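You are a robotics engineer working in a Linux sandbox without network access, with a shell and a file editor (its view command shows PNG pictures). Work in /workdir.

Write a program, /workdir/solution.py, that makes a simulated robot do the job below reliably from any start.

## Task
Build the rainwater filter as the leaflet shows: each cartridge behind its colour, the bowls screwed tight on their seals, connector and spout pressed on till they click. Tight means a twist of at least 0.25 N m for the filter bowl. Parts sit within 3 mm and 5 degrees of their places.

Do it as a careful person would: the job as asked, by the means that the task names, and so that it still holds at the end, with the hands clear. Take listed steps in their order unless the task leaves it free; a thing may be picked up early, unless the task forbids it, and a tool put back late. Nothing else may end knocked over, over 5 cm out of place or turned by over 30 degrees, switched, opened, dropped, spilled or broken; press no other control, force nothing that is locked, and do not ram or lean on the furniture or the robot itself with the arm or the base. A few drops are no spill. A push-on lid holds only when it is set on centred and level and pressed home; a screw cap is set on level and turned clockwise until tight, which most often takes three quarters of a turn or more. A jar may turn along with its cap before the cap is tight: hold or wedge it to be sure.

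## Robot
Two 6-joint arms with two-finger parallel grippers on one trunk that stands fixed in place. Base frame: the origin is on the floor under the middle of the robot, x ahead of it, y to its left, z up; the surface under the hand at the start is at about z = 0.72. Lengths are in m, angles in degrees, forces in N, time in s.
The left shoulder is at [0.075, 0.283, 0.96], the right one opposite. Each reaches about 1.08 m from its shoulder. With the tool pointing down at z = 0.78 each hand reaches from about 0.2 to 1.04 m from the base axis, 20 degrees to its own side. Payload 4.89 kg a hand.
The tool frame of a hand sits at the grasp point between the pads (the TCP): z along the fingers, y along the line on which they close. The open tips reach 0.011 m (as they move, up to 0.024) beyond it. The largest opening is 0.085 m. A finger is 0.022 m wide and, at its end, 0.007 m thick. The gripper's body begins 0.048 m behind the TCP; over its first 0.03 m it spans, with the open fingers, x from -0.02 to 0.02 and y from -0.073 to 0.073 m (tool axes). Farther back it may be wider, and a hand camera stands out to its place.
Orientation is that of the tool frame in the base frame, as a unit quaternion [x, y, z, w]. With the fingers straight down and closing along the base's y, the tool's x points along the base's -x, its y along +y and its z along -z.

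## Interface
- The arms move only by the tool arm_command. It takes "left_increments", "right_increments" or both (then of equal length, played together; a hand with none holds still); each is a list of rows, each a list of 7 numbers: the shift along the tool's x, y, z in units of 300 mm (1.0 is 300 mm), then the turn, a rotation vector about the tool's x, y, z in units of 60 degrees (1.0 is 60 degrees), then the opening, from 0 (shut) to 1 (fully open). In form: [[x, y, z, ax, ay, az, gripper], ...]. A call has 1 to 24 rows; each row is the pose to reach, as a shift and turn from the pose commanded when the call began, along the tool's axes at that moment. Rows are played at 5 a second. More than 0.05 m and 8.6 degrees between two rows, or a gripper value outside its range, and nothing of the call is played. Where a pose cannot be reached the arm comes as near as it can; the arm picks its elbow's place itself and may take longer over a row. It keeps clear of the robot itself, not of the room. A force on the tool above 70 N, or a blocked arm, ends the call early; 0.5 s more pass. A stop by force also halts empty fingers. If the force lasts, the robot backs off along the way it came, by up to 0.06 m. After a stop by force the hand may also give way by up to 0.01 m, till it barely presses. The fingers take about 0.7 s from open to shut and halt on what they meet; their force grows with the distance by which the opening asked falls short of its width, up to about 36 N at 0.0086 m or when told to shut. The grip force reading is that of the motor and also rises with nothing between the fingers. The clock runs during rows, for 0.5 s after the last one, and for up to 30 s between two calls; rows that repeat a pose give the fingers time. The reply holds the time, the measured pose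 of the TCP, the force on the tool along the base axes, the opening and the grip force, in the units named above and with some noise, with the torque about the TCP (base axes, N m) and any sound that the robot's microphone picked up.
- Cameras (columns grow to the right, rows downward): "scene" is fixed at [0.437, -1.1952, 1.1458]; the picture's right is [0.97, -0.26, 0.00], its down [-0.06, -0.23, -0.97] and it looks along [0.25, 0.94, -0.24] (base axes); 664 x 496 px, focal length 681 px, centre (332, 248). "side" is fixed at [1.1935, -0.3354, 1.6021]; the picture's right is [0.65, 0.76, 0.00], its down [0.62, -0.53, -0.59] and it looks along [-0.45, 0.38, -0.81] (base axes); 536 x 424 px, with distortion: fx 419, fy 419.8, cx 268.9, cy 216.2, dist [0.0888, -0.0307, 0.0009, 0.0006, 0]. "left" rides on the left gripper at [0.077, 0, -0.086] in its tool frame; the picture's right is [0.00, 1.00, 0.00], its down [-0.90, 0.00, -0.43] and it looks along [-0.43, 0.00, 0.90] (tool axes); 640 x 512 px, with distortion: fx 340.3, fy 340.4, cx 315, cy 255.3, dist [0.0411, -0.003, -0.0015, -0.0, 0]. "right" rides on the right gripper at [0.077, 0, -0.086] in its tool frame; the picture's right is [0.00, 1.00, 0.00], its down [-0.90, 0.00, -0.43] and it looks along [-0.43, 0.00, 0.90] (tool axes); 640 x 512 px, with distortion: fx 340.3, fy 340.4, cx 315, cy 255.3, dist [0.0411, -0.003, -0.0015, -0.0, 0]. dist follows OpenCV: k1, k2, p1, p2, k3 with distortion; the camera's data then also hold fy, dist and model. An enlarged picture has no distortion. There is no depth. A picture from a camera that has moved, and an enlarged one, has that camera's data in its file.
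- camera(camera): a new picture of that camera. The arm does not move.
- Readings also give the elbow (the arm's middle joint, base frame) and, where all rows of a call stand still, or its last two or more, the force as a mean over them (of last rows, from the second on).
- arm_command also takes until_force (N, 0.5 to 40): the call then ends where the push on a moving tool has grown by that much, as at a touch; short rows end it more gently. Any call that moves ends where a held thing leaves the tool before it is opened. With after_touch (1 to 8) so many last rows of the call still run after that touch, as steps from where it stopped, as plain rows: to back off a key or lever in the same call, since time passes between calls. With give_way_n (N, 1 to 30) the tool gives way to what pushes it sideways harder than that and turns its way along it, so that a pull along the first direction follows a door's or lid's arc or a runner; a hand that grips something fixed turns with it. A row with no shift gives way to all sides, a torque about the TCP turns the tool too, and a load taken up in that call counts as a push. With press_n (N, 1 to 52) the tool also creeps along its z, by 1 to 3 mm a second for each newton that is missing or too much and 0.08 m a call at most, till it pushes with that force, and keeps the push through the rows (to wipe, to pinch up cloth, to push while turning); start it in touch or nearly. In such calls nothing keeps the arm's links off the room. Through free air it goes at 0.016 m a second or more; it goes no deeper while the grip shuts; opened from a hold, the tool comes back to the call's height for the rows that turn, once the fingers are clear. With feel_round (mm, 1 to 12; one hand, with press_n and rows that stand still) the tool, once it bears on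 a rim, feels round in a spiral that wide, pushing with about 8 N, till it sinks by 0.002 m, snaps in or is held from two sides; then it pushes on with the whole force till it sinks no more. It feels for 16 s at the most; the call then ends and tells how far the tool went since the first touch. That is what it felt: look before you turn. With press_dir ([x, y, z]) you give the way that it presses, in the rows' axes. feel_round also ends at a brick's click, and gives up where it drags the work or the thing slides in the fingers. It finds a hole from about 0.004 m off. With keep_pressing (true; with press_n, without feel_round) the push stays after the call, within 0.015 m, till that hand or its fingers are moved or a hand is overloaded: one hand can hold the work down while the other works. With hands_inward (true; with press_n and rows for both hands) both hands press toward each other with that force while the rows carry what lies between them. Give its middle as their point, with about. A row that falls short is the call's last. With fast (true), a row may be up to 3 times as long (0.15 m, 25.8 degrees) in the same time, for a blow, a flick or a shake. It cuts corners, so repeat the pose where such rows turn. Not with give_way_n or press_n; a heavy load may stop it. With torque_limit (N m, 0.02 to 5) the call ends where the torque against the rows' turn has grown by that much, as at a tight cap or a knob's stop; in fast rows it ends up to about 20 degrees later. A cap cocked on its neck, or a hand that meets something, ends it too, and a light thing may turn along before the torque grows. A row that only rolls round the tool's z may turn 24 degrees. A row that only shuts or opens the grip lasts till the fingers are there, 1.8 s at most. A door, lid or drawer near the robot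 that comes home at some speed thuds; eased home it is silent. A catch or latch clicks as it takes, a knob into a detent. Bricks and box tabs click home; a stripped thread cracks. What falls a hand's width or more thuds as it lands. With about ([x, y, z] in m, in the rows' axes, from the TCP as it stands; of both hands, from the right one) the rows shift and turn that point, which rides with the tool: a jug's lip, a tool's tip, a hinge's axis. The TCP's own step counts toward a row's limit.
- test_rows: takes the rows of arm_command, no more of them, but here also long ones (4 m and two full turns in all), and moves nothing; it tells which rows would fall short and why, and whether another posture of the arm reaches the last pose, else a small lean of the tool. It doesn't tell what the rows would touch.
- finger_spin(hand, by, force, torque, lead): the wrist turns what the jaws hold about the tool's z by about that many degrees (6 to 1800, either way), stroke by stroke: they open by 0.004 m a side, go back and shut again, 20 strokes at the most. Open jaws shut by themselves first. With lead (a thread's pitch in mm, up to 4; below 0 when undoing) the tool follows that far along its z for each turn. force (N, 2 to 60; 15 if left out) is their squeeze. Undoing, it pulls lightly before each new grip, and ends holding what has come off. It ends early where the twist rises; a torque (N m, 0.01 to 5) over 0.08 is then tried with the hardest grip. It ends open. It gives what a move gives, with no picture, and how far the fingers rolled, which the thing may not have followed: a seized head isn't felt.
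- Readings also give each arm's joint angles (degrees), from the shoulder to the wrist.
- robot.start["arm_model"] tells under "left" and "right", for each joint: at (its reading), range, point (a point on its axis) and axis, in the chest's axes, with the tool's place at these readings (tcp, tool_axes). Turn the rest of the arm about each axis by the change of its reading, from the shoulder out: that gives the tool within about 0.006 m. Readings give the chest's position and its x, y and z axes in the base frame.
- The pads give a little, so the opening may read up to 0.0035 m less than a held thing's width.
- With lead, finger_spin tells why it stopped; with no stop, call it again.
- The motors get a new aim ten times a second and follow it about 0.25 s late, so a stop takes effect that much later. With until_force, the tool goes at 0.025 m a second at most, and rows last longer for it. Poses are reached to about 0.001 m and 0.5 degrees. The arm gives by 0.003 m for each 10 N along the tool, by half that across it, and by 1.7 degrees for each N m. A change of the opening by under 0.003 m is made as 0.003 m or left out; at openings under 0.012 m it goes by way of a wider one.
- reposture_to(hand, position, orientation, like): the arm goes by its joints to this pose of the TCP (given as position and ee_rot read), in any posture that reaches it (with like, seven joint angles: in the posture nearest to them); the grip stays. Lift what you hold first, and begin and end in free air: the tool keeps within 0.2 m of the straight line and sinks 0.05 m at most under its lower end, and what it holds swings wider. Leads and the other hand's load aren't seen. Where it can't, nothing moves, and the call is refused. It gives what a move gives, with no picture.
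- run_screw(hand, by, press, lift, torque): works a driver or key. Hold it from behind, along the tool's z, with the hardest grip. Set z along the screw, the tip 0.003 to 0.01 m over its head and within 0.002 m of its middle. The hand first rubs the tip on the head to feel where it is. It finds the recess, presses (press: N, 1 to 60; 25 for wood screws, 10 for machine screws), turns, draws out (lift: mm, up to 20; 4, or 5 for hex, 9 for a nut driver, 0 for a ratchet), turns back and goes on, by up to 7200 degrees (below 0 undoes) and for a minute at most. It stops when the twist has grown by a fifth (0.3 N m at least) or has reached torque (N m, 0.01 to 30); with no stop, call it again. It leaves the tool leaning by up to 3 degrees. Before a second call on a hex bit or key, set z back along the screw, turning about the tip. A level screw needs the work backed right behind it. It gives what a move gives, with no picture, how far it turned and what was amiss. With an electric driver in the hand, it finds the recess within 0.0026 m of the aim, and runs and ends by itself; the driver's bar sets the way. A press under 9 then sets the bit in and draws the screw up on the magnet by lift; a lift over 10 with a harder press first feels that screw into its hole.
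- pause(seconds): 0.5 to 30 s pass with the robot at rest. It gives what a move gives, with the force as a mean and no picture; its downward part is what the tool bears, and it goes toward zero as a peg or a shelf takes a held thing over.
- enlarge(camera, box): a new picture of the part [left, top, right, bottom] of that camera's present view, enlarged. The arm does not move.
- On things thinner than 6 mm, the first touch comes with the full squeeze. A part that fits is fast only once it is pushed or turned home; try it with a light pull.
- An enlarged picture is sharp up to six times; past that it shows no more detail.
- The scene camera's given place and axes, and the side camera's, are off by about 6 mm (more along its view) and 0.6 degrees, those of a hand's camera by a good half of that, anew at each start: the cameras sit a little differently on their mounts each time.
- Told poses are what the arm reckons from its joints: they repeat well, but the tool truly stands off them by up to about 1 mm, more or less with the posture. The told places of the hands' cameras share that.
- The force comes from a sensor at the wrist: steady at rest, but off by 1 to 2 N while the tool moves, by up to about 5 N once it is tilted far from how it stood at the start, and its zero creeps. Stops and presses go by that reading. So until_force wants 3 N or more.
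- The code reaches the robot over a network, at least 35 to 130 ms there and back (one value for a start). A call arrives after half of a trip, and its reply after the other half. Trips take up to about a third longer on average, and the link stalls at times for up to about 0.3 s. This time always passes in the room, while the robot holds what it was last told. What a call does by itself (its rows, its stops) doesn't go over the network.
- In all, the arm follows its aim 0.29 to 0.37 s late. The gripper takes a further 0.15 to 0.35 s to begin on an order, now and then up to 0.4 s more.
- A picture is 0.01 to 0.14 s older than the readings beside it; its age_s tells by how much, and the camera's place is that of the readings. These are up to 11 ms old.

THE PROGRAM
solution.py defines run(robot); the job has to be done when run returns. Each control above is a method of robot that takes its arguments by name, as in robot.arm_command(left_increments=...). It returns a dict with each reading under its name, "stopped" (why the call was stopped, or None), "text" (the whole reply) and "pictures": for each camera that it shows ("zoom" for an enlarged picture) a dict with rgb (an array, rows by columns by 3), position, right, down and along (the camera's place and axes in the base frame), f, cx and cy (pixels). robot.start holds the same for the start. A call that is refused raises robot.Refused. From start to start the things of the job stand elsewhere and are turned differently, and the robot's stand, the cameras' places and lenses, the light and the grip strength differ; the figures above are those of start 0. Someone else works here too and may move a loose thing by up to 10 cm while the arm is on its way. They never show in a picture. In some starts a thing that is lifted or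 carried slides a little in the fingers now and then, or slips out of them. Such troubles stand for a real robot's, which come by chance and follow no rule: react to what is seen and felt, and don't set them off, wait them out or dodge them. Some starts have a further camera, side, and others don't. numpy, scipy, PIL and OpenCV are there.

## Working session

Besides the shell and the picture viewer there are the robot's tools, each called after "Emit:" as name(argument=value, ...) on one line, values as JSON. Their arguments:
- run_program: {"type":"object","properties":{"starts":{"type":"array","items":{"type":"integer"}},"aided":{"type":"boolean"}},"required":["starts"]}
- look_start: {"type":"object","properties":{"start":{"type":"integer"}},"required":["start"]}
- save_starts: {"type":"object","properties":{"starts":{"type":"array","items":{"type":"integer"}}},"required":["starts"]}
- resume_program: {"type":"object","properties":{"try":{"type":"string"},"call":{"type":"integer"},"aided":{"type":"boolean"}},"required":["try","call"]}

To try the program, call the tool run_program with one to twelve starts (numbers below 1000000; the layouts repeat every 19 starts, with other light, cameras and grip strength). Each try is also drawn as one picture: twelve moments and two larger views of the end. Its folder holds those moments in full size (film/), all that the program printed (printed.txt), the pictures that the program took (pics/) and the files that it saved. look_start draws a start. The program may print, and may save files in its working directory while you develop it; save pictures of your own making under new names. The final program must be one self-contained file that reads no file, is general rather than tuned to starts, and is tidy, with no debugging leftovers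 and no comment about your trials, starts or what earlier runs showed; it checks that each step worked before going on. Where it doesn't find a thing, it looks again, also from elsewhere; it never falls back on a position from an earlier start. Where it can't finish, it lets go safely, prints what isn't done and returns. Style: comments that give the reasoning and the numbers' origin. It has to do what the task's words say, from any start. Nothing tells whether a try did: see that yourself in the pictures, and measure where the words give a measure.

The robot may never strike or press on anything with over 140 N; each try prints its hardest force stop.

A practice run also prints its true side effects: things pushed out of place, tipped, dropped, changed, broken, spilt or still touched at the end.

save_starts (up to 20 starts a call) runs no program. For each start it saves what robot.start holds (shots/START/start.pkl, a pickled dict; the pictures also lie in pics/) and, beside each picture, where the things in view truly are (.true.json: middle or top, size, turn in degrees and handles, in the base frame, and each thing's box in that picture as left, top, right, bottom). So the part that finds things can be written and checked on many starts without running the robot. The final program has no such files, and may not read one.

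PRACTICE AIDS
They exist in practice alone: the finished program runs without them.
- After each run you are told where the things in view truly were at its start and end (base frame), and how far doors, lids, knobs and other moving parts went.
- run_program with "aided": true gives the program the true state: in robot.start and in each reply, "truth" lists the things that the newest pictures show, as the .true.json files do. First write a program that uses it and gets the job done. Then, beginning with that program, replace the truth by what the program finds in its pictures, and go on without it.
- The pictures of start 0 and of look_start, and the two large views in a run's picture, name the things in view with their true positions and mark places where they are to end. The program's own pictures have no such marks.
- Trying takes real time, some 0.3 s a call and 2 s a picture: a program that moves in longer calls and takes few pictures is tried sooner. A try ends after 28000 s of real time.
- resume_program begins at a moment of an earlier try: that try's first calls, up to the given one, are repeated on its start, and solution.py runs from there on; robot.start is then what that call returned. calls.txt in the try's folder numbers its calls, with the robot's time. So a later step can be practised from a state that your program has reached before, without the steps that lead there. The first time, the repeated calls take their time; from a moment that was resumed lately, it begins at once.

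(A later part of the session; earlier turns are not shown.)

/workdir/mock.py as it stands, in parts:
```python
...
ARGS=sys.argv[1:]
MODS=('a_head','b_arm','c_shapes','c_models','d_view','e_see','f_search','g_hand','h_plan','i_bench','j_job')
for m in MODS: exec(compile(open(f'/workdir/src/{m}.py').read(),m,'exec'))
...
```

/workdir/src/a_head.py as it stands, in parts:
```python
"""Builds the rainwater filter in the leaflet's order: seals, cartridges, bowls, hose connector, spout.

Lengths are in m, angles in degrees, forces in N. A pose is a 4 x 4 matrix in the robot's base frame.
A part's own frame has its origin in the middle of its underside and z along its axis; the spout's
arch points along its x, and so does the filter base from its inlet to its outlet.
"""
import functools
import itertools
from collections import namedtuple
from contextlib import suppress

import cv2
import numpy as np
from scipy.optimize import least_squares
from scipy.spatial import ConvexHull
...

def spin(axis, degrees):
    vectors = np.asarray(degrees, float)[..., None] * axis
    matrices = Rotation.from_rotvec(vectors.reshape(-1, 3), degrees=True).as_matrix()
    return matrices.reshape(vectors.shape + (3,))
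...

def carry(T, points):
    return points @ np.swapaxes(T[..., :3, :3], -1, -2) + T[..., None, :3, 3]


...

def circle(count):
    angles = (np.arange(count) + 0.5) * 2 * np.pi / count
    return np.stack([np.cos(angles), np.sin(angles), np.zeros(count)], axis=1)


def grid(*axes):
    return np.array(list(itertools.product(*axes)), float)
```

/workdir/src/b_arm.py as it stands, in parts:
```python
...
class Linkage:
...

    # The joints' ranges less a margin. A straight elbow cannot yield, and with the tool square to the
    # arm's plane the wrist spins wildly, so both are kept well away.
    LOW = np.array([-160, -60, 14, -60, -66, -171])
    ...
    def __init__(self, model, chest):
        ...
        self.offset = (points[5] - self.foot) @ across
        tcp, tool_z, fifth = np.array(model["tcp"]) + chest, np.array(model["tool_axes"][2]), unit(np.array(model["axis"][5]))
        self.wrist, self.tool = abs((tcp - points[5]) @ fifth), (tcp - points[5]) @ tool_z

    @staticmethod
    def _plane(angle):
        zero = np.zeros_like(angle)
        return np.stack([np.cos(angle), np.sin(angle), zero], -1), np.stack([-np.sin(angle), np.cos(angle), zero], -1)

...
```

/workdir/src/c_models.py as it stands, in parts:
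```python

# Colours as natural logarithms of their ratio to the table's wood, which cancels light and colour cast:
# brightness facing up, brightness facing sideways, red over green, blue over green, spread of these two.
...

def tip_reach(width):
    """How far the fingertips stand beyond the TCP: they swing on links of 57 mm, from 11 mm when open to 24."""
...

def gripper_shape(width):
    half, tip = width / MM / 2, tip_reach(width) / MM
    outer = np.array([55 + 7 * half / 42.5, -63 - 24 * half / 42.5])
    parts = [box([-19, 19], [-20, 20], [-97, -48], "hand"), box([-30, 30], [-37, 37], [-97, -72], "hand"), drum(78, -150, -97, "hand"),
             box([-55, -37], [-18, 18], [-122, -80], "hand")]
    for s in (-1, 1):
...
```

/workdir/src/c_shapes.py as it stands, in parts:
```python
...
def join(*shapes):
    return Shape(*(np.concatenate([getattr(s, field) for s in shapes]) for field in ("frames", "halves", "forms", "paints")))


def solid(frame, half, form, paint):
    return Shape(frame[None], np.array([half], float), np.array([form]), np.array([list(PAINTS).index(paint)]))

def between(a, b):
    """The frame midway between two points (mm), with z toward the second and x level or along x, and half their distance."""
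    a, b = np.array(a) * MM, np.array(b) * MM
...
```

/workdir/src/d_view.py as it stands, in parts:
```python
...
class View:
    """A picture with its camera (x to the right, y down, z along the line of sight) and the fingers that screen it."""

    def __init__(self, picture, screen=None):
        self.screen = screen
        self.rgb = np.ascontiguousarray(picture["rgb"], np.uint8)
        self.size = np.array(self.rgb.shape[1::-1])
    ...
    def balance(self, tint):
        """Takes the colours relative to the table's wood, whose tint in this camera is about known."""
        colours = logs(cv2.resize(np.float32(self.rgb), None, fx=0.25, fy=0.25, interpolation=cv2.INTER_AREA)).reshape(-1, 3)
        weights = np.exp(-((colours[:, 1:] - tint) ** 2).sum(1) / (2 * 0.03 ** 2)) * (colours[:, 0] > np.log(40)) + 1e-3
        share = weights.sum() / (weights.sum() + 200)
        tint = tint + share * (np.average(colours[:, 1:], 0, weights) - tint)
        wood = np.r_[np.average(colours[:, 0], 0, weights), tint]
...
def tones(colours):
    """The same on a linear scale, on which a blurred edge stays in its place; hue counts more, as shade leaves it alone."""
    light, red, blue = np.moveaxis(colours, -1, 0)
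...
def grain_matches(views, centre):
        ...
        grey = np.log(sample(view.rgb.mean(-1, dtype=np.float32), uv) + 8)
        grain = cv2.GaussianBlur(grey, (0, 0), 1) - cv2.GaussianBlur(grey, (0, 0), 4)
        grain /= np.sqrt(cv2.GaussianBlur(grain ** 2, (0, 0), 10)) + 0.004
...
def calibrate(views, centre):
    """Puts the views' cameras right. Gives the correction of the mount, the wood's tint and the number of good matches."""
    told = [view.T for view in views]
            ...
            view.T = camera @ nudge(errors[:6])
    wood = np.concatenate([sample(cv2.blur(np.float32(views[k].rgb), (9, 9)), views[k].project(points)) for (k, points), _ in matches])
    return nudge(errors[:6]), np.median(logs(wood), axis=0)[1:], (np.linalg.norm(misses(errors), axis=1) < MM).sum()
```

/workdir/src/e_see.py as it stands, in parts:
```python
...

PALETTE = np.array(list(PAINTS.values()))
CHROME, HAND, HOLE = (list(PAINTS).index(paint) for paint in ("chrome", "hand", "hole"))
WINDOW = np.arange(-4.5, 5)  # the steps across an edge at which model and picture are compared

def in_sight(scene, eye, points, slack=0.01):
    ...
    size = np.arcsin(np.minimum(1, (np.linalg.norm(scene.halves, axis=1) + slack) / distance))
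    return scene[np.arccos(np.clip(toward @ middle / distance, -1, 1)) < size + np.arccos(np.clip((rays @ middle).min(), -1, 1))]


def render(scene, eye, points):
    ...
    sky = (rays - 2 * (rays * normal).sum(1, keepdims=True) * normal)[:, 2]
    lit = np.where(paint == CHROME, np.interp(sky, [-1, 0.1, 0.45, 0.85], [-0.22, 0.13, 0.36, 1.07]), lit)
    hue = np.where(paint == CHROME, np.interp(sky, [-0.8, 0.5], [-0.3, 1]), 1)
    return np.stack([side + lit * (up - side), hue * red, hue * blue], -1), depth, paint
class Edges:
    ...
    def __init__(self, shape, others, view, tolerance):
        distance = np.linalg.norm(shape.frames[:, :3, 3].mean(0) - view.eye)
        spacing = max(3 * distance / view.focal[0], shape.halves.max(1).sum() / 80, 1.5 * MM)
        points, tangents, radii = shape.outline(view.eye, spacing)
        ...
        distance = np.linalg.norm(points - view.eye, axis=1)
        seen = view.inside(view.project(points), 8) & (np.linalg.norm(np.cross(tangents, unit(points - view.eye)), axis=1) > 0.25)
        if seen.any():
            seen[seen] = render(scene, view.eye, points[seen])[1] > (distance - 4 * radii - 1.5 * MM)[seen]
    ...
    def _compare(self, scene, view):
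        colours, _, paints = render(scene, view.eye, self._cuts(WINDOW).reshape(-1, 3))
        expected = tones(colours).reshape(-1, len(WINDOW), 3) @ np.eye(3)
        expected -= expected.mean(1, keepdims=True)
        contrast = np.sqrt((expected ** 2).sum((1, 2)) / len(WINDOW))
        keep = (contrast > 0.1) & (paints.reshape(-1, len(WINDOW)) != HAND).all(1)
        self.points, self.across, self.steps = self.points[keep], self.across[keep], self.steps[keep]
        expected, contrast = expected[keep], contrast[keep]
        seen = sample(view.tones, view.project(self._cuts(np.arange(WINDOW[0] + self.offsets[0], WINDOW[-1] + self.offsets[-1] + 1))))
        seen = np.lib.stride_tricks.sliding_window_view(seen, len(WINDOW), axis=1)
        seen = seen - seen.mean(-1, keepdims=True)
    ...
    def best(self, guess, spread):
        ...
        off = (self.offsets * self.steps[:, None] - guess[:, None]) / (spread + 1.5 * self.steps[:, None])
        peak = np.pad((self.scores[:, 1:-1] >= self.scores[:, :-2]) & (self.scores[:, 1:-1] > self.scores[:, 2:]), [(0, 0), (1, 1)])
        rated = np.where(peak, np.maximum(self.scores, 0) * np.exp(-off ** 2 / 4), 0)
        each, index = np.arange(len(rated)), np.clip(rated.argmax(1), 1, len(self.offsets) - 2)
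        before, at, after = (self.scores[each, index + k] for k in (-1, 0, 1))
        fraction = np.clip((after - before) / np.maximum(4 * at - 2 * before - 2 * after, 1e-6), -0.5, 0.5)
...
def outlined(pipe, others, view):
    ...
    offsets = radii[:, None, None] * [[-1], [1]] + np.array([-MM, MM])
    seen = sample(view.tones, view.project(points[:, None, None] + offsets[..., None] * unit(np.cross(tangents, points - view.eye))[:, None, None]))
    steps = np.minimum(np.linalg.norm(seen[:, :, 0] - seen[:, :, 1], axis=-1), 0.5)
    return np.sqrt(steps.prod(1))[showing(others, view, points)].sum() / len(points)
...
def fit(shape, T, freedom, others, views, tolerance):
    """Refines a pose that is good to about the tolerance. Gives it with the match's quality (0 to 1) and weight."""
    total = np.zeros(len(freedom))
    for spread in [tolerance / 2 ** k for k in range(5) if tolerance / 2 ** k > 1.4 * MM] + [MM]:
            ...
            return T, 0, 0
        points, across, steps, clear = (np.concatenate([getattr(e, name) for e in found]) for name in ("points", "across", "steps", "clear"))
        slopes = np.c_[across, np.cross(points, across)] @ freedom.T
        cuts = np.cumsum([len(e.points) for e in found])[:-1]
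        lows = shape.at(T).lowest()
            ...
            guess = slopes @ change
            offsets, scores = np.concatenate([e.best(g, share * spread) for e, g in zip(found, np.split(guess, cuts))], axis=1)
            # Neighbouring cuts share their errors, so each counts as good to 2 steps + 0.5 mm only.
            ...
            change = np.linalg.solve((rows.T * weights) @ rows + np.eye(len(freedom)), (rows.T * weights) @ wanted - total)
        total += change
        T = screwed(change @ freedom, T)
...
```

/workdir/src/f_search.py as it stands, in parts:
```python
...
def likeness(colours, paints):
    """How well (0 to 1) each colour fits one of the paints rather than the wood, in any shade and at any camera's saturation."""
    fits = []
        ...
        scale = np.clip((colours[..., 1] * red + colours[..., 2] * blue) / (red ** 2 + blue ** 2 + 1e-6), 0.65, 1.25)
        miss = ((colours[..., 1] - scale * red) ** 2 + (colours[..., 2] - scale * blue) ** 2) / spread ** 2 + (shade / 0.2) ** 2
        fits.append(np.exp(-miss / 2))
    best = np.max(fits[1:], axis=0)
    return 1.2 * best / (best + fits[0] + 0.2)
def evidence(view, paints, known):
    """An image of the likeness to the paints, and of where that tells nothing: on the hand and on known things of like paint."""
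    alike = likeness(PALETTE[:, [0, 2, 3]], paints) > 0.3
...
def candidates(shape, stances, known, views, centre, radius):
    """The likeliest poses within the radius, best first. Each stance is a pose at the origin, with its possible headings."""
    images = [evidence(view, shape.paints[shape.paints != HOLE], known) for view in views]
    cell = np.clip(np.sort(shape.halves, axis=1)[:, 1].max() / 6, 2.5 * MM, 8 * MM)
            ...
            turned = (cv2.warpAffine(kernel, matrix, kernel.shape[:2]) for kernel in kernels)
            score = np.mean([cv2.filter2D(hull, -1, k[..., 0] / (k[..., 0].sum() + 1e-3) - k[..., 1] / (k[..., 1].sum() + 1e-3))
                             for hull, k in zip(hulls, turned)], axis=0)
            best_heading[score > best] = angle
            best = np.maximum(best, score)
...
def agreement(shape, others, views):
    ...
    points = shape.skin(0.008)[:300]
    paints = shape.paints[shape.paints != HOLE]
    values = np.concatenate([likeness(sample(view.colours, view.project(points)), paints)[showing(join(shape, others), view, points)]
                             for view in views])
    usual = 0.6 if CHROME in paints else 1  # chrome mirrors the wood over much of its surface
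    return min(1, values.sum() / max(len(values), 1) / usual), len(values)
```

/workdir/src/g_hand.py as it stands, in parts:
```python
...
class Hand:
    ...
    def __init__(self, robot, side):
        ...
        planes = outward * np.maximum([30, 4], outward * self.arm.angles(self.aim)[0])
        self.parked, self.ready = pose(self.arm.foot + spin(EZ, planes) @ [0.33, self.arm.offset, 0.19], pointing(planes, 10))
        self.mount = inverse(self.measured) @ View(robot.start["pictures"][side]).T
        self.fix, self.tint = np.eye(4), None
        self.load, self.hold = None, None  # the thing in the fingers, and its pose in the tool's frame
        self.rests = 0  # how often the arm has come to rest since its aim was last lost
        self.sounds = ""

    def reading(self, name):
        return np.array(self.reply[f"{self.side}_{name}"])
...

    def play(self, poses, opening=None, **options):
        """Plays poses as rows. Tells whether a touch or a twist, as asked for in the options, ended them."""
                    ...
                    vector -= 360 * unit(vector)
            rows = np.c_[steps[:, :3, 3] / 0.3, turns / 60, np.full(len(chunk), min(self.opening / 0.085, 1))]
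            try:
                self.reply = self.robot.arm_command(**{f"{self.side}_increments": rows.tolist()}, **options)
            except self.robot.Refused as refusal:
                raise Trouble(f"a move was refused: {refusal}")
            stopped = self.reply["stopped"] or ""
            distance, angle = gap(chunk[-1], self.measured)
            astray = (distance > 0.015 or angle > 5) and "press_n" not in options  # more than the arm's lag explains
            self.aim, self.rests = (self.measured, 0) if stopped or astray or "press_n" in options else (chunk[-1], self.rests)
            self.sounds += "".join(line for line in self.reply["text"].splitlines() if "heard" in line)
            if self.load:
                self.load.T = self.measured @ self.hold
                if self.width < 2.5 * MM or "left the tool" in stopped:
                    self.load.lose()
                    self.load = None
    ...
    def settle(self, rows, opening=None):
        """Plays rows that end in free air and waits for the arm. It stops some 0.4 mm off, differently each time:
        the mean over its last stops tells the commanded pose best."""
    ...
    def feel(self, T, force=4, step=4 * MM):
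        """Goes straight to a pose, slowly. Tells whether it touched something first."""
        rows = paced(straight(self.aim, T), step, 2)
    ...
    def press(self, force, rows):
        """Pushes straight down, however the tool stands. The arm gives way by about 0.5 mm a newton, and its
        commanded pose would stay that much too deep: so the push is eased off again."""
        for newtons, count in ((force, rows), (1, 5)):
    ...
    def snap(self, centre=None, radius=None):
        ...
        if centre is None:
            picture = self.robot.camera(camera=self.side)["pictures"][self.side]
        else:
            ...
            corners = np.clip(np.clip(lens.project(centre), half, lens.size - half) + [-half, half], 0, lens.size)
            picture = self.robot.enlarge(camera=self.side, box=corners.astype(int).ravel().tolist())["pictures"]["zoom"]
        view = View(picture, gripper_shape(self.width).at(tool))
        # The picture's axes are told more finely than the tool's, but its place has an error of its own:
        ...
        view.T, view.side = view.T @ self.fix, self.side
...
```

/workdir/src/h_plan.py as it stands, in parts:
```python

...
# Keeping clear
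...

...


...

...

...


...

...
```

```bash
cd /workdir; cat > /tmp/e.py <<'E'
from ed import *
# ---- a_head
cut('a_head','"""Builds the rainwater','import functools','''"""Builds the rainwater filter in the leaflet's order: seals, cartridges, bowls, hose connector, spout.

A part is found by its colours and measured by laying its model's edges onto the hand camera's pictures. It is carried
on a way that is checked against all that is known of the table, and is put on by touch. Each step is checked before
the next begins, and whatever has slipped or been moved is sought again.

Lengths are in m, angles in degrees, forces in N. A pose is a 4 x 4 matrix in the robot's base frame. A part's own
frame has its origin in the middle of its underside and z along its axis; the spout's arch points along its x, and so
does the filter base from its inlet to its outlet.

Figures for the robot (row limits, lags, accuracy, forces) come from its description. Sizes, seats and colours are those
of the kit, measured on its parts. Where anything stands, and how it is turned, is always taken from the pictures.
"""
''')
sub('a_head','''def spin(axis, degrees):
''','''def spin(axis, degrees):
    """Rotation matrices about an axis; turn gives the same as poses."""
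''')
sub('a_head','''def carry(T, points):
''','''def carry(T, points):
    """Points given in the frame T, in the frame that T is given in."""
''')
sub('a_head','''def grid(*axes):
''','''def grid(*axes):
    """Every combination of the values, one to a row."""
''')
sub('a_head','''def circle(count):
''','''def circle(count):
    """Points on the unit circle round z."""
''')
# ---- b_arm
sub('b_arm','''        tcp, tool_z, fifth = np.array(model["tcp"]) + chest, np.array(model["tool_axes"][2]), unit(np.array(model["axis"][5]))
''','''        tcp, tool_z = np.array(model["tcp"]) + chest, np.array(model["tool_axes"][2])
        fifth = unit(np.array(model["axis"][5]))
''')
sub('b_arm',"# The joints' ranges less a margin. A straight elbow cannot yield, and with the tool square to the\n    # arm's plane the wrist spins wildly, so both are kept well away.",
 "# The joints' ranges, as told with the arm's model, less a margin. A straight elbow cannot yield, and with\n    # the tool square to the arm's plane the wrist spins wildly, so both are kept well away.")
sub('b_arm','''    def _plane(angle):
''','''    def _plane(angle):
        """The level directions along and across the arm's plane."""
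''')
# ---- c_shapes
sub('c_shapes','''    return Shape(*(np.concatenate([getattr(s, field) for s in shapes]) for field in ("frames", "halves", "forms", "paints")))
''','''    fields = ("frames", "halves", "forms", "paints")
    return Shape(*(np.concatenate([getattr(shape, field) for shape in shapes]) for field in fields))
''')
sub('c_shapes','''np.array([list(PAINTS).index(paint)]))''','''np.array([PAINT[paint]]))''')
sub('c_shapes','''"""The frame midway between two points (mm), with z toward the second and x level or along x, and half their distance."""''',
 '''"""The frame midway between two points (mm), with z toward the second and x level, and half their distance."""''')
# ---- c_models
cut('c_models','# Colours as natural','def tip_reach','''# ---------------------------------------------------------------------------------------------
# The kit and the gripper
# ---------------------------------------------------------------------------------------------

# The colours of the kit as natural logarithms of their ratio to the table's wood, which cancels light and colour cast:
# brightness facing up, brightness facing sideways, red over green, blue over green, spread of these two.
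PAINTS = dict(
    wood=(0, -0.5, 0, 0, 0.03),
    pale=(0.29, -0.5, -0.06, 0.01, 0.025),
    board=(0.1, -0.6, -0.045, -0.04, 0.025),
    paper=(0.3, 0.3, -0.13, 0.13, 0.04),
    white=(0.55, -0.05, -0.13, 0.13, 0.05),
    steel=(0.75, 0.1, -0.14, 0.16, 0.05),
    chrome=(0.5, -0.25, -0.12, 0.15, 0.06),
    grey=(-0.3, -0.8, -0.15, 0.2, 0.07),
    slate=(-0.36, -1.0, -0.23, 0.24, 0.06),
    black=(-1.15, -1.9, -0.16, 0.22, 0.15),
    hole=(-2.3, -2.3, -0.16, 0.2, 0.2),
    hand=(-1.9, -1.9, -0.1, 0.15, 0.15),
    clear=(0.07, -0.34, -0.28, 0.24, 0.08),
    blue=(-0.1, -1.15, -0.85, 0.73, 0.25),
    navy=(-0.7, -1.0, -0.8, 0.85, 0.3),
    red=(-0.45, -0.8, 0.85, -0.12, 0.3),
    orange=(-0.5, -0.9, 0.7, -0.95, 0.35))
PAINT = {name: index for index, name in enumerate(PAINTS)}
PALETTE = np.array(list(PAINTS.values()))

NECKS = (-90, 0, 90)  # where (mm) the three necks stand along the base
PORT = 156  # the stubs of the inlet and the outlet stand this far (mm) to either side of its middle
STEM = 5  # the spout's first so many solids are its socket and stem, which are round; the rest are its arch


def base_shape():
    """A slab with three threaded necks, each with a peg for its cartridge, and the stubs of the inlet and outlet."""
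    return join(box([-179.2, 179.2], [-49.7, 49.7], [3, 28.8], "white"),
                *(drum(48.9, 29, 45.8, "slate", x) for x in NECKS),
                *(drum(14, 50.5, 67.6, "white", x) for x in NECKS),
                *(drum(14, 45.8, 50.5, "slate", x) for x in NECKS),
                *(drum(21.8, 29, 35.5, "steel", x) for x in (-PORT, PORT)),
                drum(12.4, 35.5, 53, "steel", -PORT), drum(8.8, 35.5, 52.7, "steel", PORT))


def cartridge_shape(paint):
    return join(drum(39.2, 0, 99.5, paint), drum(15, 99.5, 99.6, "hole"), drum(15, -0.1, 0, "hole"))


def spout_shape():
    """A socket, and a pipe that rises from it and bends over in half a circle."""
    bend = np.radians(np.linspace(0, 180, 9))
    arch = np.c_[27.6 * (1 - np.cos(bend)), 0 * bend, 100.2 + 27.6 * np.sin(bend)]
    return join(drum(10, -0.1, 0, "hole"), drum(22.4, 0, 31.5, "chrome"), drum(21.9, 31.5, 32, "grey"),
                drum(18.7, 32, 33, "chrome"), tube(np.r_[[[0, 0, 33]], arch, [arch[-1] - 4 * EZ]], 8.5, "chrome"))


SHAPES = {
    "base": base_shape(),
    "leaflet": join(bar([0, 0, 0], [0, 97, 265], 420, 2, "paper"), box([-210, 210], [0, 193], [0, 2], "paper")),
    # The seals are set out on the two rails of a rest, the spout on or by a stand with a peg.
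    "rest": join(box([-125, 125], [-35, 35], [0, 5], "board"),
                 *(box([-125, 125], [11 * s, 17 * s], [5, 13], "pale") for s in (-1, 1))),
    "stand": join(drum(72, 0, 11.8, "board"), drum(72, 11.8, 12, "pale"), drum(9.5, 12, 29.5, "board")),
    "seal": ring(59.4, 4.4, 4.5, "red"),
    "white cartridge": cartridge_shape("white"),
    "blue cartridge": cartridge_shape("blue"),
    "black cartridge": cartridge_shape("black"),
    "bowl": join(drum(58.4, 0, 13, "navy"), drum(55.4, 13, 92, "clear"), drum(58.4, 92, 112.4, "navy"),
                 drum(52.8, 112.4, 119, "clear")),
    "connector": join(drum(29.8, 2.4, 21.5, "orange"), drum(25.2, 21.5, 39.4, "grey"), drum(12, 39.4, 56.3, "grey")),
    "spout": spout_shape(),
}


''')
sub('c_models','''def gripper_shape(width):
''','''def gripper_shape(width):
    """The gripper in the tool's frame: its body from 48 mm behind the TCP, then each finger (22 by 7 mm at its end)
    with the links that it swings on."""
''')
sub('c_models','''box([-30, 30], [-37, 37], [-97, -72], "hand"), drum(78, -150, -97, "hand"),
             box([-55''','''box([-30, 30], [-37, 37], [-97, -72], "hand"),
             drum(78, -150, -97, "hand"), box([-55''')
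# ---- d_view
sub('d_view','''    """A picture with its camera (x to the right, y down, z along the line of sight) and the fingers that screen it."""''',
 '''    """A picture with its camera (x to the right, y down, z ahead), its hand's side and the fingers that screen it."""''')
sub('d_view','''    def __init__(self, picture, screen=None):
        self.screen = screen
''','''    def __init__(self, picture, side=None, screen=None):
        self.side, self.screen = side, screen
        self.colours = self.tones = None  # these are set by balance
''')
cut('d_view','        colours = logs(cv2.resize','        tint = tint + share','''        small = cv2.resize(np.float32(self.rgb), None, fx=0.25, fy=0.25, interpolation=cv2.INTER_AREA)
        colours = logs(small).reshape(-1, 3)
        # What is near that tint, and not dark, is taken for wood; the less of it there is, the less it counts.
        weights = np.exp(-((colours[:, 1:] - tint) ** 2).sum(1) / (2 * 0.03 ** 2)) * (colours[:, 0] > np.log(40)) + 1e-3
        share = weights.sum() / (weights.sum() + 200)
''')
sub('d_view','''"""The same on a linear scale, on which a blurred edge stays in its place; hue counts more, as shade leaves it alone."""''',
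 '''"""The same on a linear scale, on which a blurred edge stays in its place. Hue counts twice: shade leaves it be."""''')
sub('d_view','''"""Puts the views' cameras right. Gives the correction of the mount, the wood's tint and the number of good matches."""''',
 '''"""Puts the views' cameras right. Gives the mount's correction, the wood's tint and the number of good matches."""''')
sub('d_view','''    wood = np.concatenate([sample(cv2.blur(np.float32(views[k].rgb), (9, 9)), views[k].project(points)) for (k, points), _ in matches])
''','''    wood = np.concatenate([sample(cv2.blur(np.float32(views[k].rgb), (9, 9)), views[k].project(points))
                           for (k, points), _ in matches])
''')
sub('d_view','''        grain = cv2.GaussianBlur(grey, (0, 0), 1)''','''        # Detail of 1 to 4 mm is kept, and brought to the same contrast everywhere.
        grain = cv2.GaussianBlur(grey, (0, 0), 1)''')
# ---- e_see
cut('e_see','PALETTE = np.array','WINDOW =','')
sub('e_see','''    return scene[np.arccos(np.clip(toward @ middle / distance, -1, 1)) < size + np.arccos(np.clip((rays @ middle).min(), -1, 1))]
''','''    cone = np.arccos(np.clip((rays @ middle).min(), -1, 1))
    return scene[np.arccos(np.clip(toward @ middle / distance, -1, 1)) < size + cone]
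''')
sub('e_see','''    lit = np.where(paint == CHROME, np''','''    chrome = paint == PAINT["chrome"]
    lit = np.where(chrome, np''')
sub('e_see','hue = np.where(paint == CHROME,','hue = np.where(chrome,')
sub('e_see','''        spacing = max(3 * distance''','''        # A cut for every 3 pixels, but no more than some hundreds on a large thing.
        spacing = max(3 * distance''')
sub('e_see','''        seen = view.inside(view.project(points), 8) & (np.linalg.norm(np.cross(tangents, unit(points - view.eye)), axis=1) > 0.25)
''','''        broadside = np.linalg.norm(np.cross(tangents, unit(points - view.eye)), axis=1) > 0.25  # 15 degrees from end-on
        seen = view.inside(view.project(points), 8) & broadside
''')
sub('e_see',''' @ np.eye(3)
        expected -=''','''
        expected -=''')
sub('e_see','''!= HAND).all(1)''','''!= PAINT["hand"]).all(1)''')
sub('e_see','''        seen = sample(view.tones, view.project(self._cuts(np.arange(WINDOW[0] + self.offsets[0], WINDOW[-1] + self.offsets[-1] + 1))))
''','''        cuts = self._cuts(np.arange(WINDOW[0] + self.offsets[0], WINDOW[-1] + self.offsets[-1] + 1))
        seen = sample(view.tones, view.project(cuts))
''')
sub('e_see','''        peak = np.pad((self.scores[:, 1:-1] >= self.scores[:, :-2]) & (self.scores[:, 1:-1] > self.scores[:, 2:]), [(0, 0), (1, 1)])
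''','''        inner = self.scores[:, 1:-1]
        peak = np.pad((inner >= self.scores[:, :-2]) & (inner > self.scores[:, 2:]), [(0, 0), (1, 1)])
''')
sub('e_see','''        before, at, after = (''','''        # A parabola through the peak and its neighbours gives the fraction of a step.
        before, at, after = (''')
sub('e_see','''    seen = sample(view.tones, view.project(points[:, None, None] + offsets[..., None] * unit(np.cross(tangents, points - view.eye))[:, None, None]))
''','''    across = unit(np.cross(tangents, points - view.eye))
    seen = sample(view.tones, view.project(points[:, None, None] + offsets[..., None] * across[:, None, None]))
''')
sub('e_see','''    """Refines a pose that is good to about the tolerance. Gives it with the match's quality (0 to 1) and weight."""
''','''    """Refines a pose that is good to about the tolerance, by least squares within the freedom that twists gives.
    The search is halved round by round. Gives the pose with the match's quality (0 to 1) and weight."""
''')
sub('e_see','''        points, across, steps, clear = (np.concatenate([getattr(e, name) for e in found]) for name in ("points", "across", "steps", "clear"))
''','''        points, across, steps, clear = (np.concatenate([getattr(e, name) for e in found])
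                                        for name in ("points", "across", "steps", "clear"))
''')
cut('e_see','            offsets, scores = np.concatenate([e.best','        total += change','''            matches = [e.best(g, share * spread) for e, g in zip(found, np.split(guess, cuts))]
            offsets, scores = np.concatenate(matches, axis=1)
            # Neighbouring cuts share their errors, so each counts as good to 2 steps + 0.5 mm only; outliers fade.
            outlying = ((offsets - guess) / (share * spread + 0.7 * steps)) ** 2
            weights = clear * scores ** 3 / (2 * steps + 0.5 * MM) ** 2 / (1 + outlying)
            # What would reach into the table by more than the arm's own error of 1 mm is pulled back up.
            sunk = (lows[:, 2] + rises @ change < TABLE - MM) / (0.3 * MM) ** 2
            rows, wanted = np.r_[slopes, rises], np.r_[offsets, TABLE - 1.1 * MM - lows[:, 2]]
            weighted = rows.T * np.r_[weights, sunk]
            change = np.linalg.solve(weighted @ rows + np.eye(len(freedom)), weighted @ wanted - total)
''')
# ---- f_search
sub('f_search','''"""How well (0 to 1) each colour fits one of the paints rather than the wood, in any shade and at any camera's saturation."""''',
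 '''"""How well (0 to 1) each colour fits one of the paints rather than the wood. Shade may change its brightness
    by a fifth, and a camera its saturation by about a third."""''')
sub('f_search','''        miss = ((colours[..., 1] - scale * red) ** 2 + (colours[..., 2] - scale * blue) ** 2) / spread ** 2 + (shade / 0.2) ** 2
        fits.append(np.exp(-miss / 2))
''','''        hue = ((colours[..., 1] - scale * red) ** 2 + (colours[..., 2] - scale * blue) ** 2) / spread ** 2
        fits.append(np.exp(-(hue + (shade / 0.2) ** 2) / 2))
''')
sub('f_search','''"""An image of the likeness to the paints, and of where that tells nothing: on the hand and on known things of like paint."""''',
 '''"""An image of the likeness to the paints, and of where it counts: not on the hand or known things of like paint."""''')
sub('f_search','''"""The likeliest poses within the radius, best first. Each stance is a pose at the origin, with its possible headings."""''',
 '''"""The likeliest poses within the radius, best first. A stance is a pose at the origin with its possible headings.
    The pictures are laid onto a few levels over the table, and the shape's section at each is slid across them."""''')
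sub('f_search','''images = [evidence(view, shape.paints[shape.paints != HOLE], known)''','''images = [evidence(view, shape.paints[shape.paints != PAINT["hole"]], known)''')
cut('f_search','            score = np.mean([cv2.filter2D','            best_heading[score','''            contrasts = (k[..., 0] / (k[..., 0].sum() + 1e-3) - k[..., 1] / (k[..., 1].sum() + 1e-3) for k in turned)
            score = np.mean([cv2.filter2D(hull, -1, contrast) for hull, contrast in zip(hulls, contrasts)], axis=0)
''')
cut('f_search','    paints = shape.paints[shape.paints != HOLE]\n    values','    return min(1, values','''    paints, scene = shape.paints[shape.paints != PAINT["hole"]], join(shape, others)
    values = np.concatenate([likeness(sample(view.colours, view.project(points)), paints)[showing(scene, view, points)]
                             for view in views])
    usual = 0.6 if PAINT["chrome"] in paints else 1  # chrome mirrors the wood over much of its surface
''')
# ---- g_hand
sub('g_hand','''        self.parked, self.ready = pose(self.arm.foot + spin(EZ, planes) @ [0.33, self.arm.offset, 0.19], pointing(planes, 10))
''','''        places = self.arm.foot + spin(EZ, planes) @ [0.33, self.arm.offset, 0.19]
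        self.parked, self.ready = pose(places, pointing(planes, 10))
''')
sub('g_hand','''        self.fix, self.tint = np.eye(4), None
''','''        self.fix, self.tint = np.eye(4), None  # the mount's correction and the wood's tint, once calibrated
''')
sub('g_hand','''        self.sounds = ""

''','''        self.sounds = ""  # what the microphone has picked up

''')
sub('g_hand','''            rows = np.c_[steps''','''            # Rows count in units of 0.3 m, 60 degrees and the full opening of 0.085 m.
            rows = np.c_[steps''')
cut('g_hand','''            try:
                self.reply = self.robot.arm_command''','''            stopped = self.reply''','''            self.reply = self.call("arm_command", **{f"{self.side}_increments": rows.tolist()}, **options)
''')
sub('g_hand','''    def play(self, poses''','''    def call(self, control, **arguments):
        try:
            return getattr(self.robot, control)(**arguments)
        except self.robot.Refused as refusal:
            raise Trouble(f"{control} was refused: {refusal}") from refusal

    def play(self, poses''')
sub('g_hand','''            self.aim, self.rests = (self.measured, 0) if stopped or astray or "press_n" in options else (chunk[-1], self.rests)
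''','''            if stopped or astray or "press_n" in options:
                self.aim, self.rests = self.measured, 0
            else:
                self.aim = chunk[-1]
''')
sub('g_hand','''if self.width < 2.5 * MM or "left the tool" in stopped:
''','''if self.width < 2.5 * MM or "left the tool" in stopped:  # the thinnest part, a seal's wall, has 4.4 mm
''')
sub('g_hand','''It stops some 0.4 mm off, differently each time:''','''It stops up to 1 mm off, differently each time:''')
sub('g_hand','''        """Goes straight to a pose, slowly. Tells whether it touched something first."""''',
 '''        """Goes straight to a pose, slowly. Tells whether it touched something first; the sensor wants 3 N or more."""''')
sub('g_hand','''The arm gives way by about 0.5 mm a newton, and its
        commanded pose would stay that much too deep: so the push is eased off again."""''','''The arm and the pads give way by some 0.5 mm a newton,
        and the commanded pose would stay that much too deep: so the push is eased off again."""''')
sub('g_hand','''self.robot.camera(camera=self.side)''','''self.call("camera", camera=self.side)''')
sub('g_hand','''            picture = self.robot.enlarge(camera=self.side, box=corners.astype(int).ravel().tolist())["pictures"]["zoom"]
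        view = View(picture, gripper_shape(self.width).at(tool))''','''            reply = self.call("enlarge", camera=self.side, box=corners.astype(int).ravel().tolist())
            picture = reply["pictures"]["zoom"]
        view = View(picture, self.side, gripper_shape(self.width).at(tool))''')
sub('g_hand','''        view.T, view.side = view.T @ self.fix, self.side
''','''        view.T = view.T @ self.fix
''')
# ---- h_plan
sub('h_plan','''    def clearance(self, T, scene, bare=False):
''','''    def clearance(self, T, scene, bare=False):
        """How far it stays from a scene at a pose: beyond its margins, or bare."""
''')
cut('h_plan','    shape = join(gripper_shape(millimetres','\n\n@functools.cache\ndef part_body','''    camera = join(box([30, 104], [-20, 20], [-122, -97], "hand"), box([68, 104], [-20, 20], [-97, -76], "hand"))
    shape = join(gripper_shape(millimetres * MM), camera)
    fine, coarse = shape.skin(4 * MM), shape.skin(9 * MM)
    points = np.r_[fine[fine[:, 2] > -0.015], coarse[coarse[:, 2] <= -0.015]]
    behind_tips = (tip_reach(millimetres * MM) - points[:, 2]) / MM
    return Body(points, np.interp(behind_tips, [0, 20, 70, 120], [0.5, 1.5, 4, 8]) * MM)
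''')
sub('h_plan','''        self.hand, self.scene, self.fence = hand, scene, ConvexHull(np.r_[ground, ground + 0.4 * right][:, :2]).equations
''','''        self.hand, self.scene = hand, scene
        self.fence = ConvexHull(np.r_[ground, ground + 0.4 * right][:, :2]).equations
''')
sub('h_plan','''        """For each pose how far the arm, the hand and a load (its kind and hold) stay from things, beyond their margins.
        Leeway moves the bound on the left outward."""''','''        """For each pose how far the arm, the hand and a load (its kind and hold) stay from things, beyond their
        margins. Leeway moves the bound on the left outward."""''')
cut('h_plan','        balls = np.concatenate([places[:, 2:]','        return result\n','''        forearm = places[:, 1:2] + np.array([[0.4], [0.6], [0.8]]) * (places[:, 2:3] - places[:, 1:2])
        balls = np.concatenate([places[:, 2:], forearm, backed(poses, 0.18)[:, None, :3, 3]], axis=1)
        result = self.scene.distances(balls.reshape(-1, 3)).min(0).reshape(len(poses), -1).min(1) - 0.07
        # The way to the railing, less the forearm's radius for the balls and a cell's for the hand.
        points = np.concatenate([balls, carry(poses, body.centres)], axis=1)
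        allowed = np.repeat([0.095, 0.13], [balls.shape[1], len(body.centres)]) + leeway
        inside = allowed - (points[..., :2] @ self.fence[:, :2].T + self.fence[:, 2]).max(-1)
        reach = np.linalg.norm((points - arm.foot)[..., :2], axis=-1)
        drawn_in = np.minimum(points[..., 2] - TABLE - 0.33, 0.45 - reach)
        result = np.minimum(result, np.maximum(inside, drawn_in).min(1))
        for i, T in enumerate(poses):
            carried = part_body(load[0]).clearance(T @ load[1], self.scene) if load else AMPLE
            result[i] = min(result[i], body.clearance(T, self.scene), carried)
''')
sub('h_plan','''"""The pose at no less than this height if it can be, moved toward or away from the shoulder as far as reach demands."""''',
 '''"""The pose at no less than this height if it can be, drawn in or pushed out as far as the arm's reach demands."""''')
sub('h_plan','''        shifts = np.array(sorted(np.arange(-0.2, 0.1, 0.01), key=abs))[:, None] * outward + max(0, height - T[2, 3]) * EZ
        poses = shifted(T, shifts)
''','''        distances = np.array(sorted(np.arange(-0.2, 0.1, 0.01), key=abs))
        poses = shifted(T, distances[:, None] * outward + max(0, height - T[2, 3]) * EZ)
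''')
sub('h_plan','''            needed = np.minimum(0.75 * AMPLE, np.min([min(end, 0) + slopes * gap(T, samples)[0] for end, T in zip(ends, (start, goal))], axis=0))
''','''            funnels = [min(end, 0) + slopes * gap(T, samples)[0] for end, T in zip(ends, (start, goal))]
            needed = np.minimum(0.75 * AMPLE, np.min(funnels, axis=0))
''')
cut('h_plan','''def grips_at(''','''    return [Grip(''','''def grips_at(place, width, opening, azimuths, leans, bites, cost=0):
    """Grips on a round piece that runs along the place's z. A bite is how far the tips reach past the place; a shallow
    one holds less well and costs more. Width, opening and bites are in mm."""
''')
cut('h_plan','''@functools.cache
def grips(kind):''','''@functools.cache
def sound(''','''@functools.cache
def grips(kind):
    """Widths are the part's own. The opening leaves 4 to 8 mm a side, which is ample for a part measured to 1 mm."""
    slight, steep = (0, 8, -8, 16, -16, 24, -24, 32, -32), (45, -45, -60, -75, -90)

    def at(height):
        return pose([0, 0, height * MM])

    def across(height, width):
        """A round part that has fallen over can also be taken across its body, in order to lay it another way."""
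        return grips_at(at(height), width, width + 14, ROUND, (90, -90, 65, -65, 115, -115), (7,), 40)

    if kind == "seal":
        # By its wall, so that it stays round; flat pads on the curved wall stand 7 mm apart, 26.3 mm from its middle.
        # The wall is low: a leaning pad has to reach deep, or one of its corners would miss it.
        walls = turn(EZ, ROUND) @ pose([0, 26.3 * MM, 2.3 * MM])
        return [grip for wall in walls for lean in slight[:7]
                for grip in grips_at(wall, 7, 15, (0, 180), [lean], (4, 1.6) if abs(lean) < 10 else (4,), 2 * abs(lean))]
    if kind == "bowl":
        # By the ribbed band round its top, or from the side just under that.
        return (grips_at(at(107), 58, 72, ROUND, slight, (9,)) + grips_at(at(90), 56, 72, ROUND, steep, (9,), 10)
                + across(35, 56))
    if kind == "connector":
        # By the barb, with the tips just over the nut: that shoulder then takes the push, which friction would not.
        return (grips_at(at(48), 12, 28, ROUND, slight, (6, 4, 2))
                + grips_at(at(53.5), 12, 28, ROUND, steep + (55, -55), (7,), 20) + across(12, 30))
    if kind == "spout":
        # From above with the arch between the fingers, or from the side as it lies. The arch hides the socket from a
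        # camera on its side. Grips on the arch or the socket only serve to pull it out of a tight spot.
        sides = [side + off for side in (90, 270) for off in (0, -12, 12, -24, 24)]
        arch = SHAPES["spout"].frames[-8:-1]
        return ([grip for height in (72, 78, 84) for azimuth in (0, 180)
                 for grip in grips_at(at(height), 9, 24, [azimuth], slight, (9,), azimuth / 12)]
                + [grip for height in (42, 47, 53, 62, 72, 82, 92)
                   for grip in grips_at(at(height), 9, 22, sides, (35, 45, 55, 75, 90, *steep[1:]), (7, 4, 1.5), height / 10)]
                + [grip for height in (53, 72, 92)
                   for grip in grips_at(at(height), 9, 15, sides, (90, -90), (4, 1.5), 20)]
                + grips_at(at(16), 22, 36, sides, (75, 90, -75, -90), (7, 4), 20)
                + [grip for place in arch for grip in grips_at(place, 11, 22, ROUND[::6], (90, -90), (5, 3.5), 30)])
    # A cartridge is taken near its top, so that the camera sees its lower end and the peg.
    return (grips_at(at(86), 39, 56, ROUND, slight, (13,)) + grips_at(at(75), 39, 56, ROUND, steep, (11,), 10)
            + across(50, 39))


''')
sub('h_plan','def sound(kind','def usable(kind')
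sub('h_plan','''    part within 12 mm of sliding, as the pads hold 16 to 22 N only."""''','''    part within 12 mm of sliding, as the pads' friction may not carry the 24 N that a push fit can take."""''')
sub('j_job','if not sound(part.kind','if not usable(part.kind')
E
PYTHONPATH=. python3 /tmp/e.py; cat o1.txt o2.txt
```

```text
0 206 base(706.8 -55.2 720.6|h-96.5 t0.0) spout(836.5 -231.5 733.4|h12.1 t94.0)  con:r24(0,0) spo:r311(49,45)>base-20 spo:r123(45,45) spo:r105(35,35) cpu 8
1 198 base(781.0 51.2 720.0|h-31.0 t0.0) spout(897.8 -116.0 733.4|h-135.5 t94.0)  con:r25(0,0) spo:r328(13,13)>set t76 spo:r266(39,55)>base0 t3 spo:r114(35,35) cpu 84
2 206 base(732.4 0.2 720.6|h-5.5 t0.0) spout(834.8 -138.5 732.0|h99.0 t0.0)  con:r22(0,0) spo:r178(8,8)>base0 t4 spo:r119(35,35) cpu 10
3 205 base(733.1 111.9 719.7|h173.2 t0.0) spout(770.5 -81.6 732.0|h-95.6 t0.0)  con:r181(45,45) spo:r138(0,0)>base0 spo:r111(35,35) cpu 9
4 204 base(678.4 -14.1 719.5|h33.0 t0.0) spout(897.9 -222.7 733.4|h-179.9 t94.0)  con:r22(0,0) spo:r345(49,45)>stand-60 t97 spo:r193(11,11)>base0 t5 spo:l129(35,35) cpu 109
100 204 base(671.8 54.1 719.5|h-84.6 t0.0) spout(840.5 -79.4 733.4|h-144.0 t94.0)  con:r24(0,0) < no hand can b> < missed> < missed> < missed> < missed> < missed> < missed> < missed> < missed> < missed> FAIL the spout could not be fitted cpu 96
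101 195 base(685.0 23.5 720.9|h46.9 t0.0) spout(848.9 -189.9 733.4|h11.1 t94.0)  con:r22(0,0) spo:r300(49,45)>base0 t6 spo:l127(35,35) cpu 13
102 197 base(782.7 -154.2 720.3|h-152.0 t0.0) spout(901.3 -310.1 733.4|h-6.2 t94.0)  con:r69(8,8) spo:r274(34,60)>base0 spo:r115(35,35) cpu 9
103 199 base(697.3 19.3 719.7|h0.3 t0.0) spout(897.9 -202.0 732.0|h165.4 t0.0)  con:r21(0,0) spo:r195(0,0)>stand0 t137 spo:r180(11,11)>base0 t5 spo:r120(35,35) cpu 149
```

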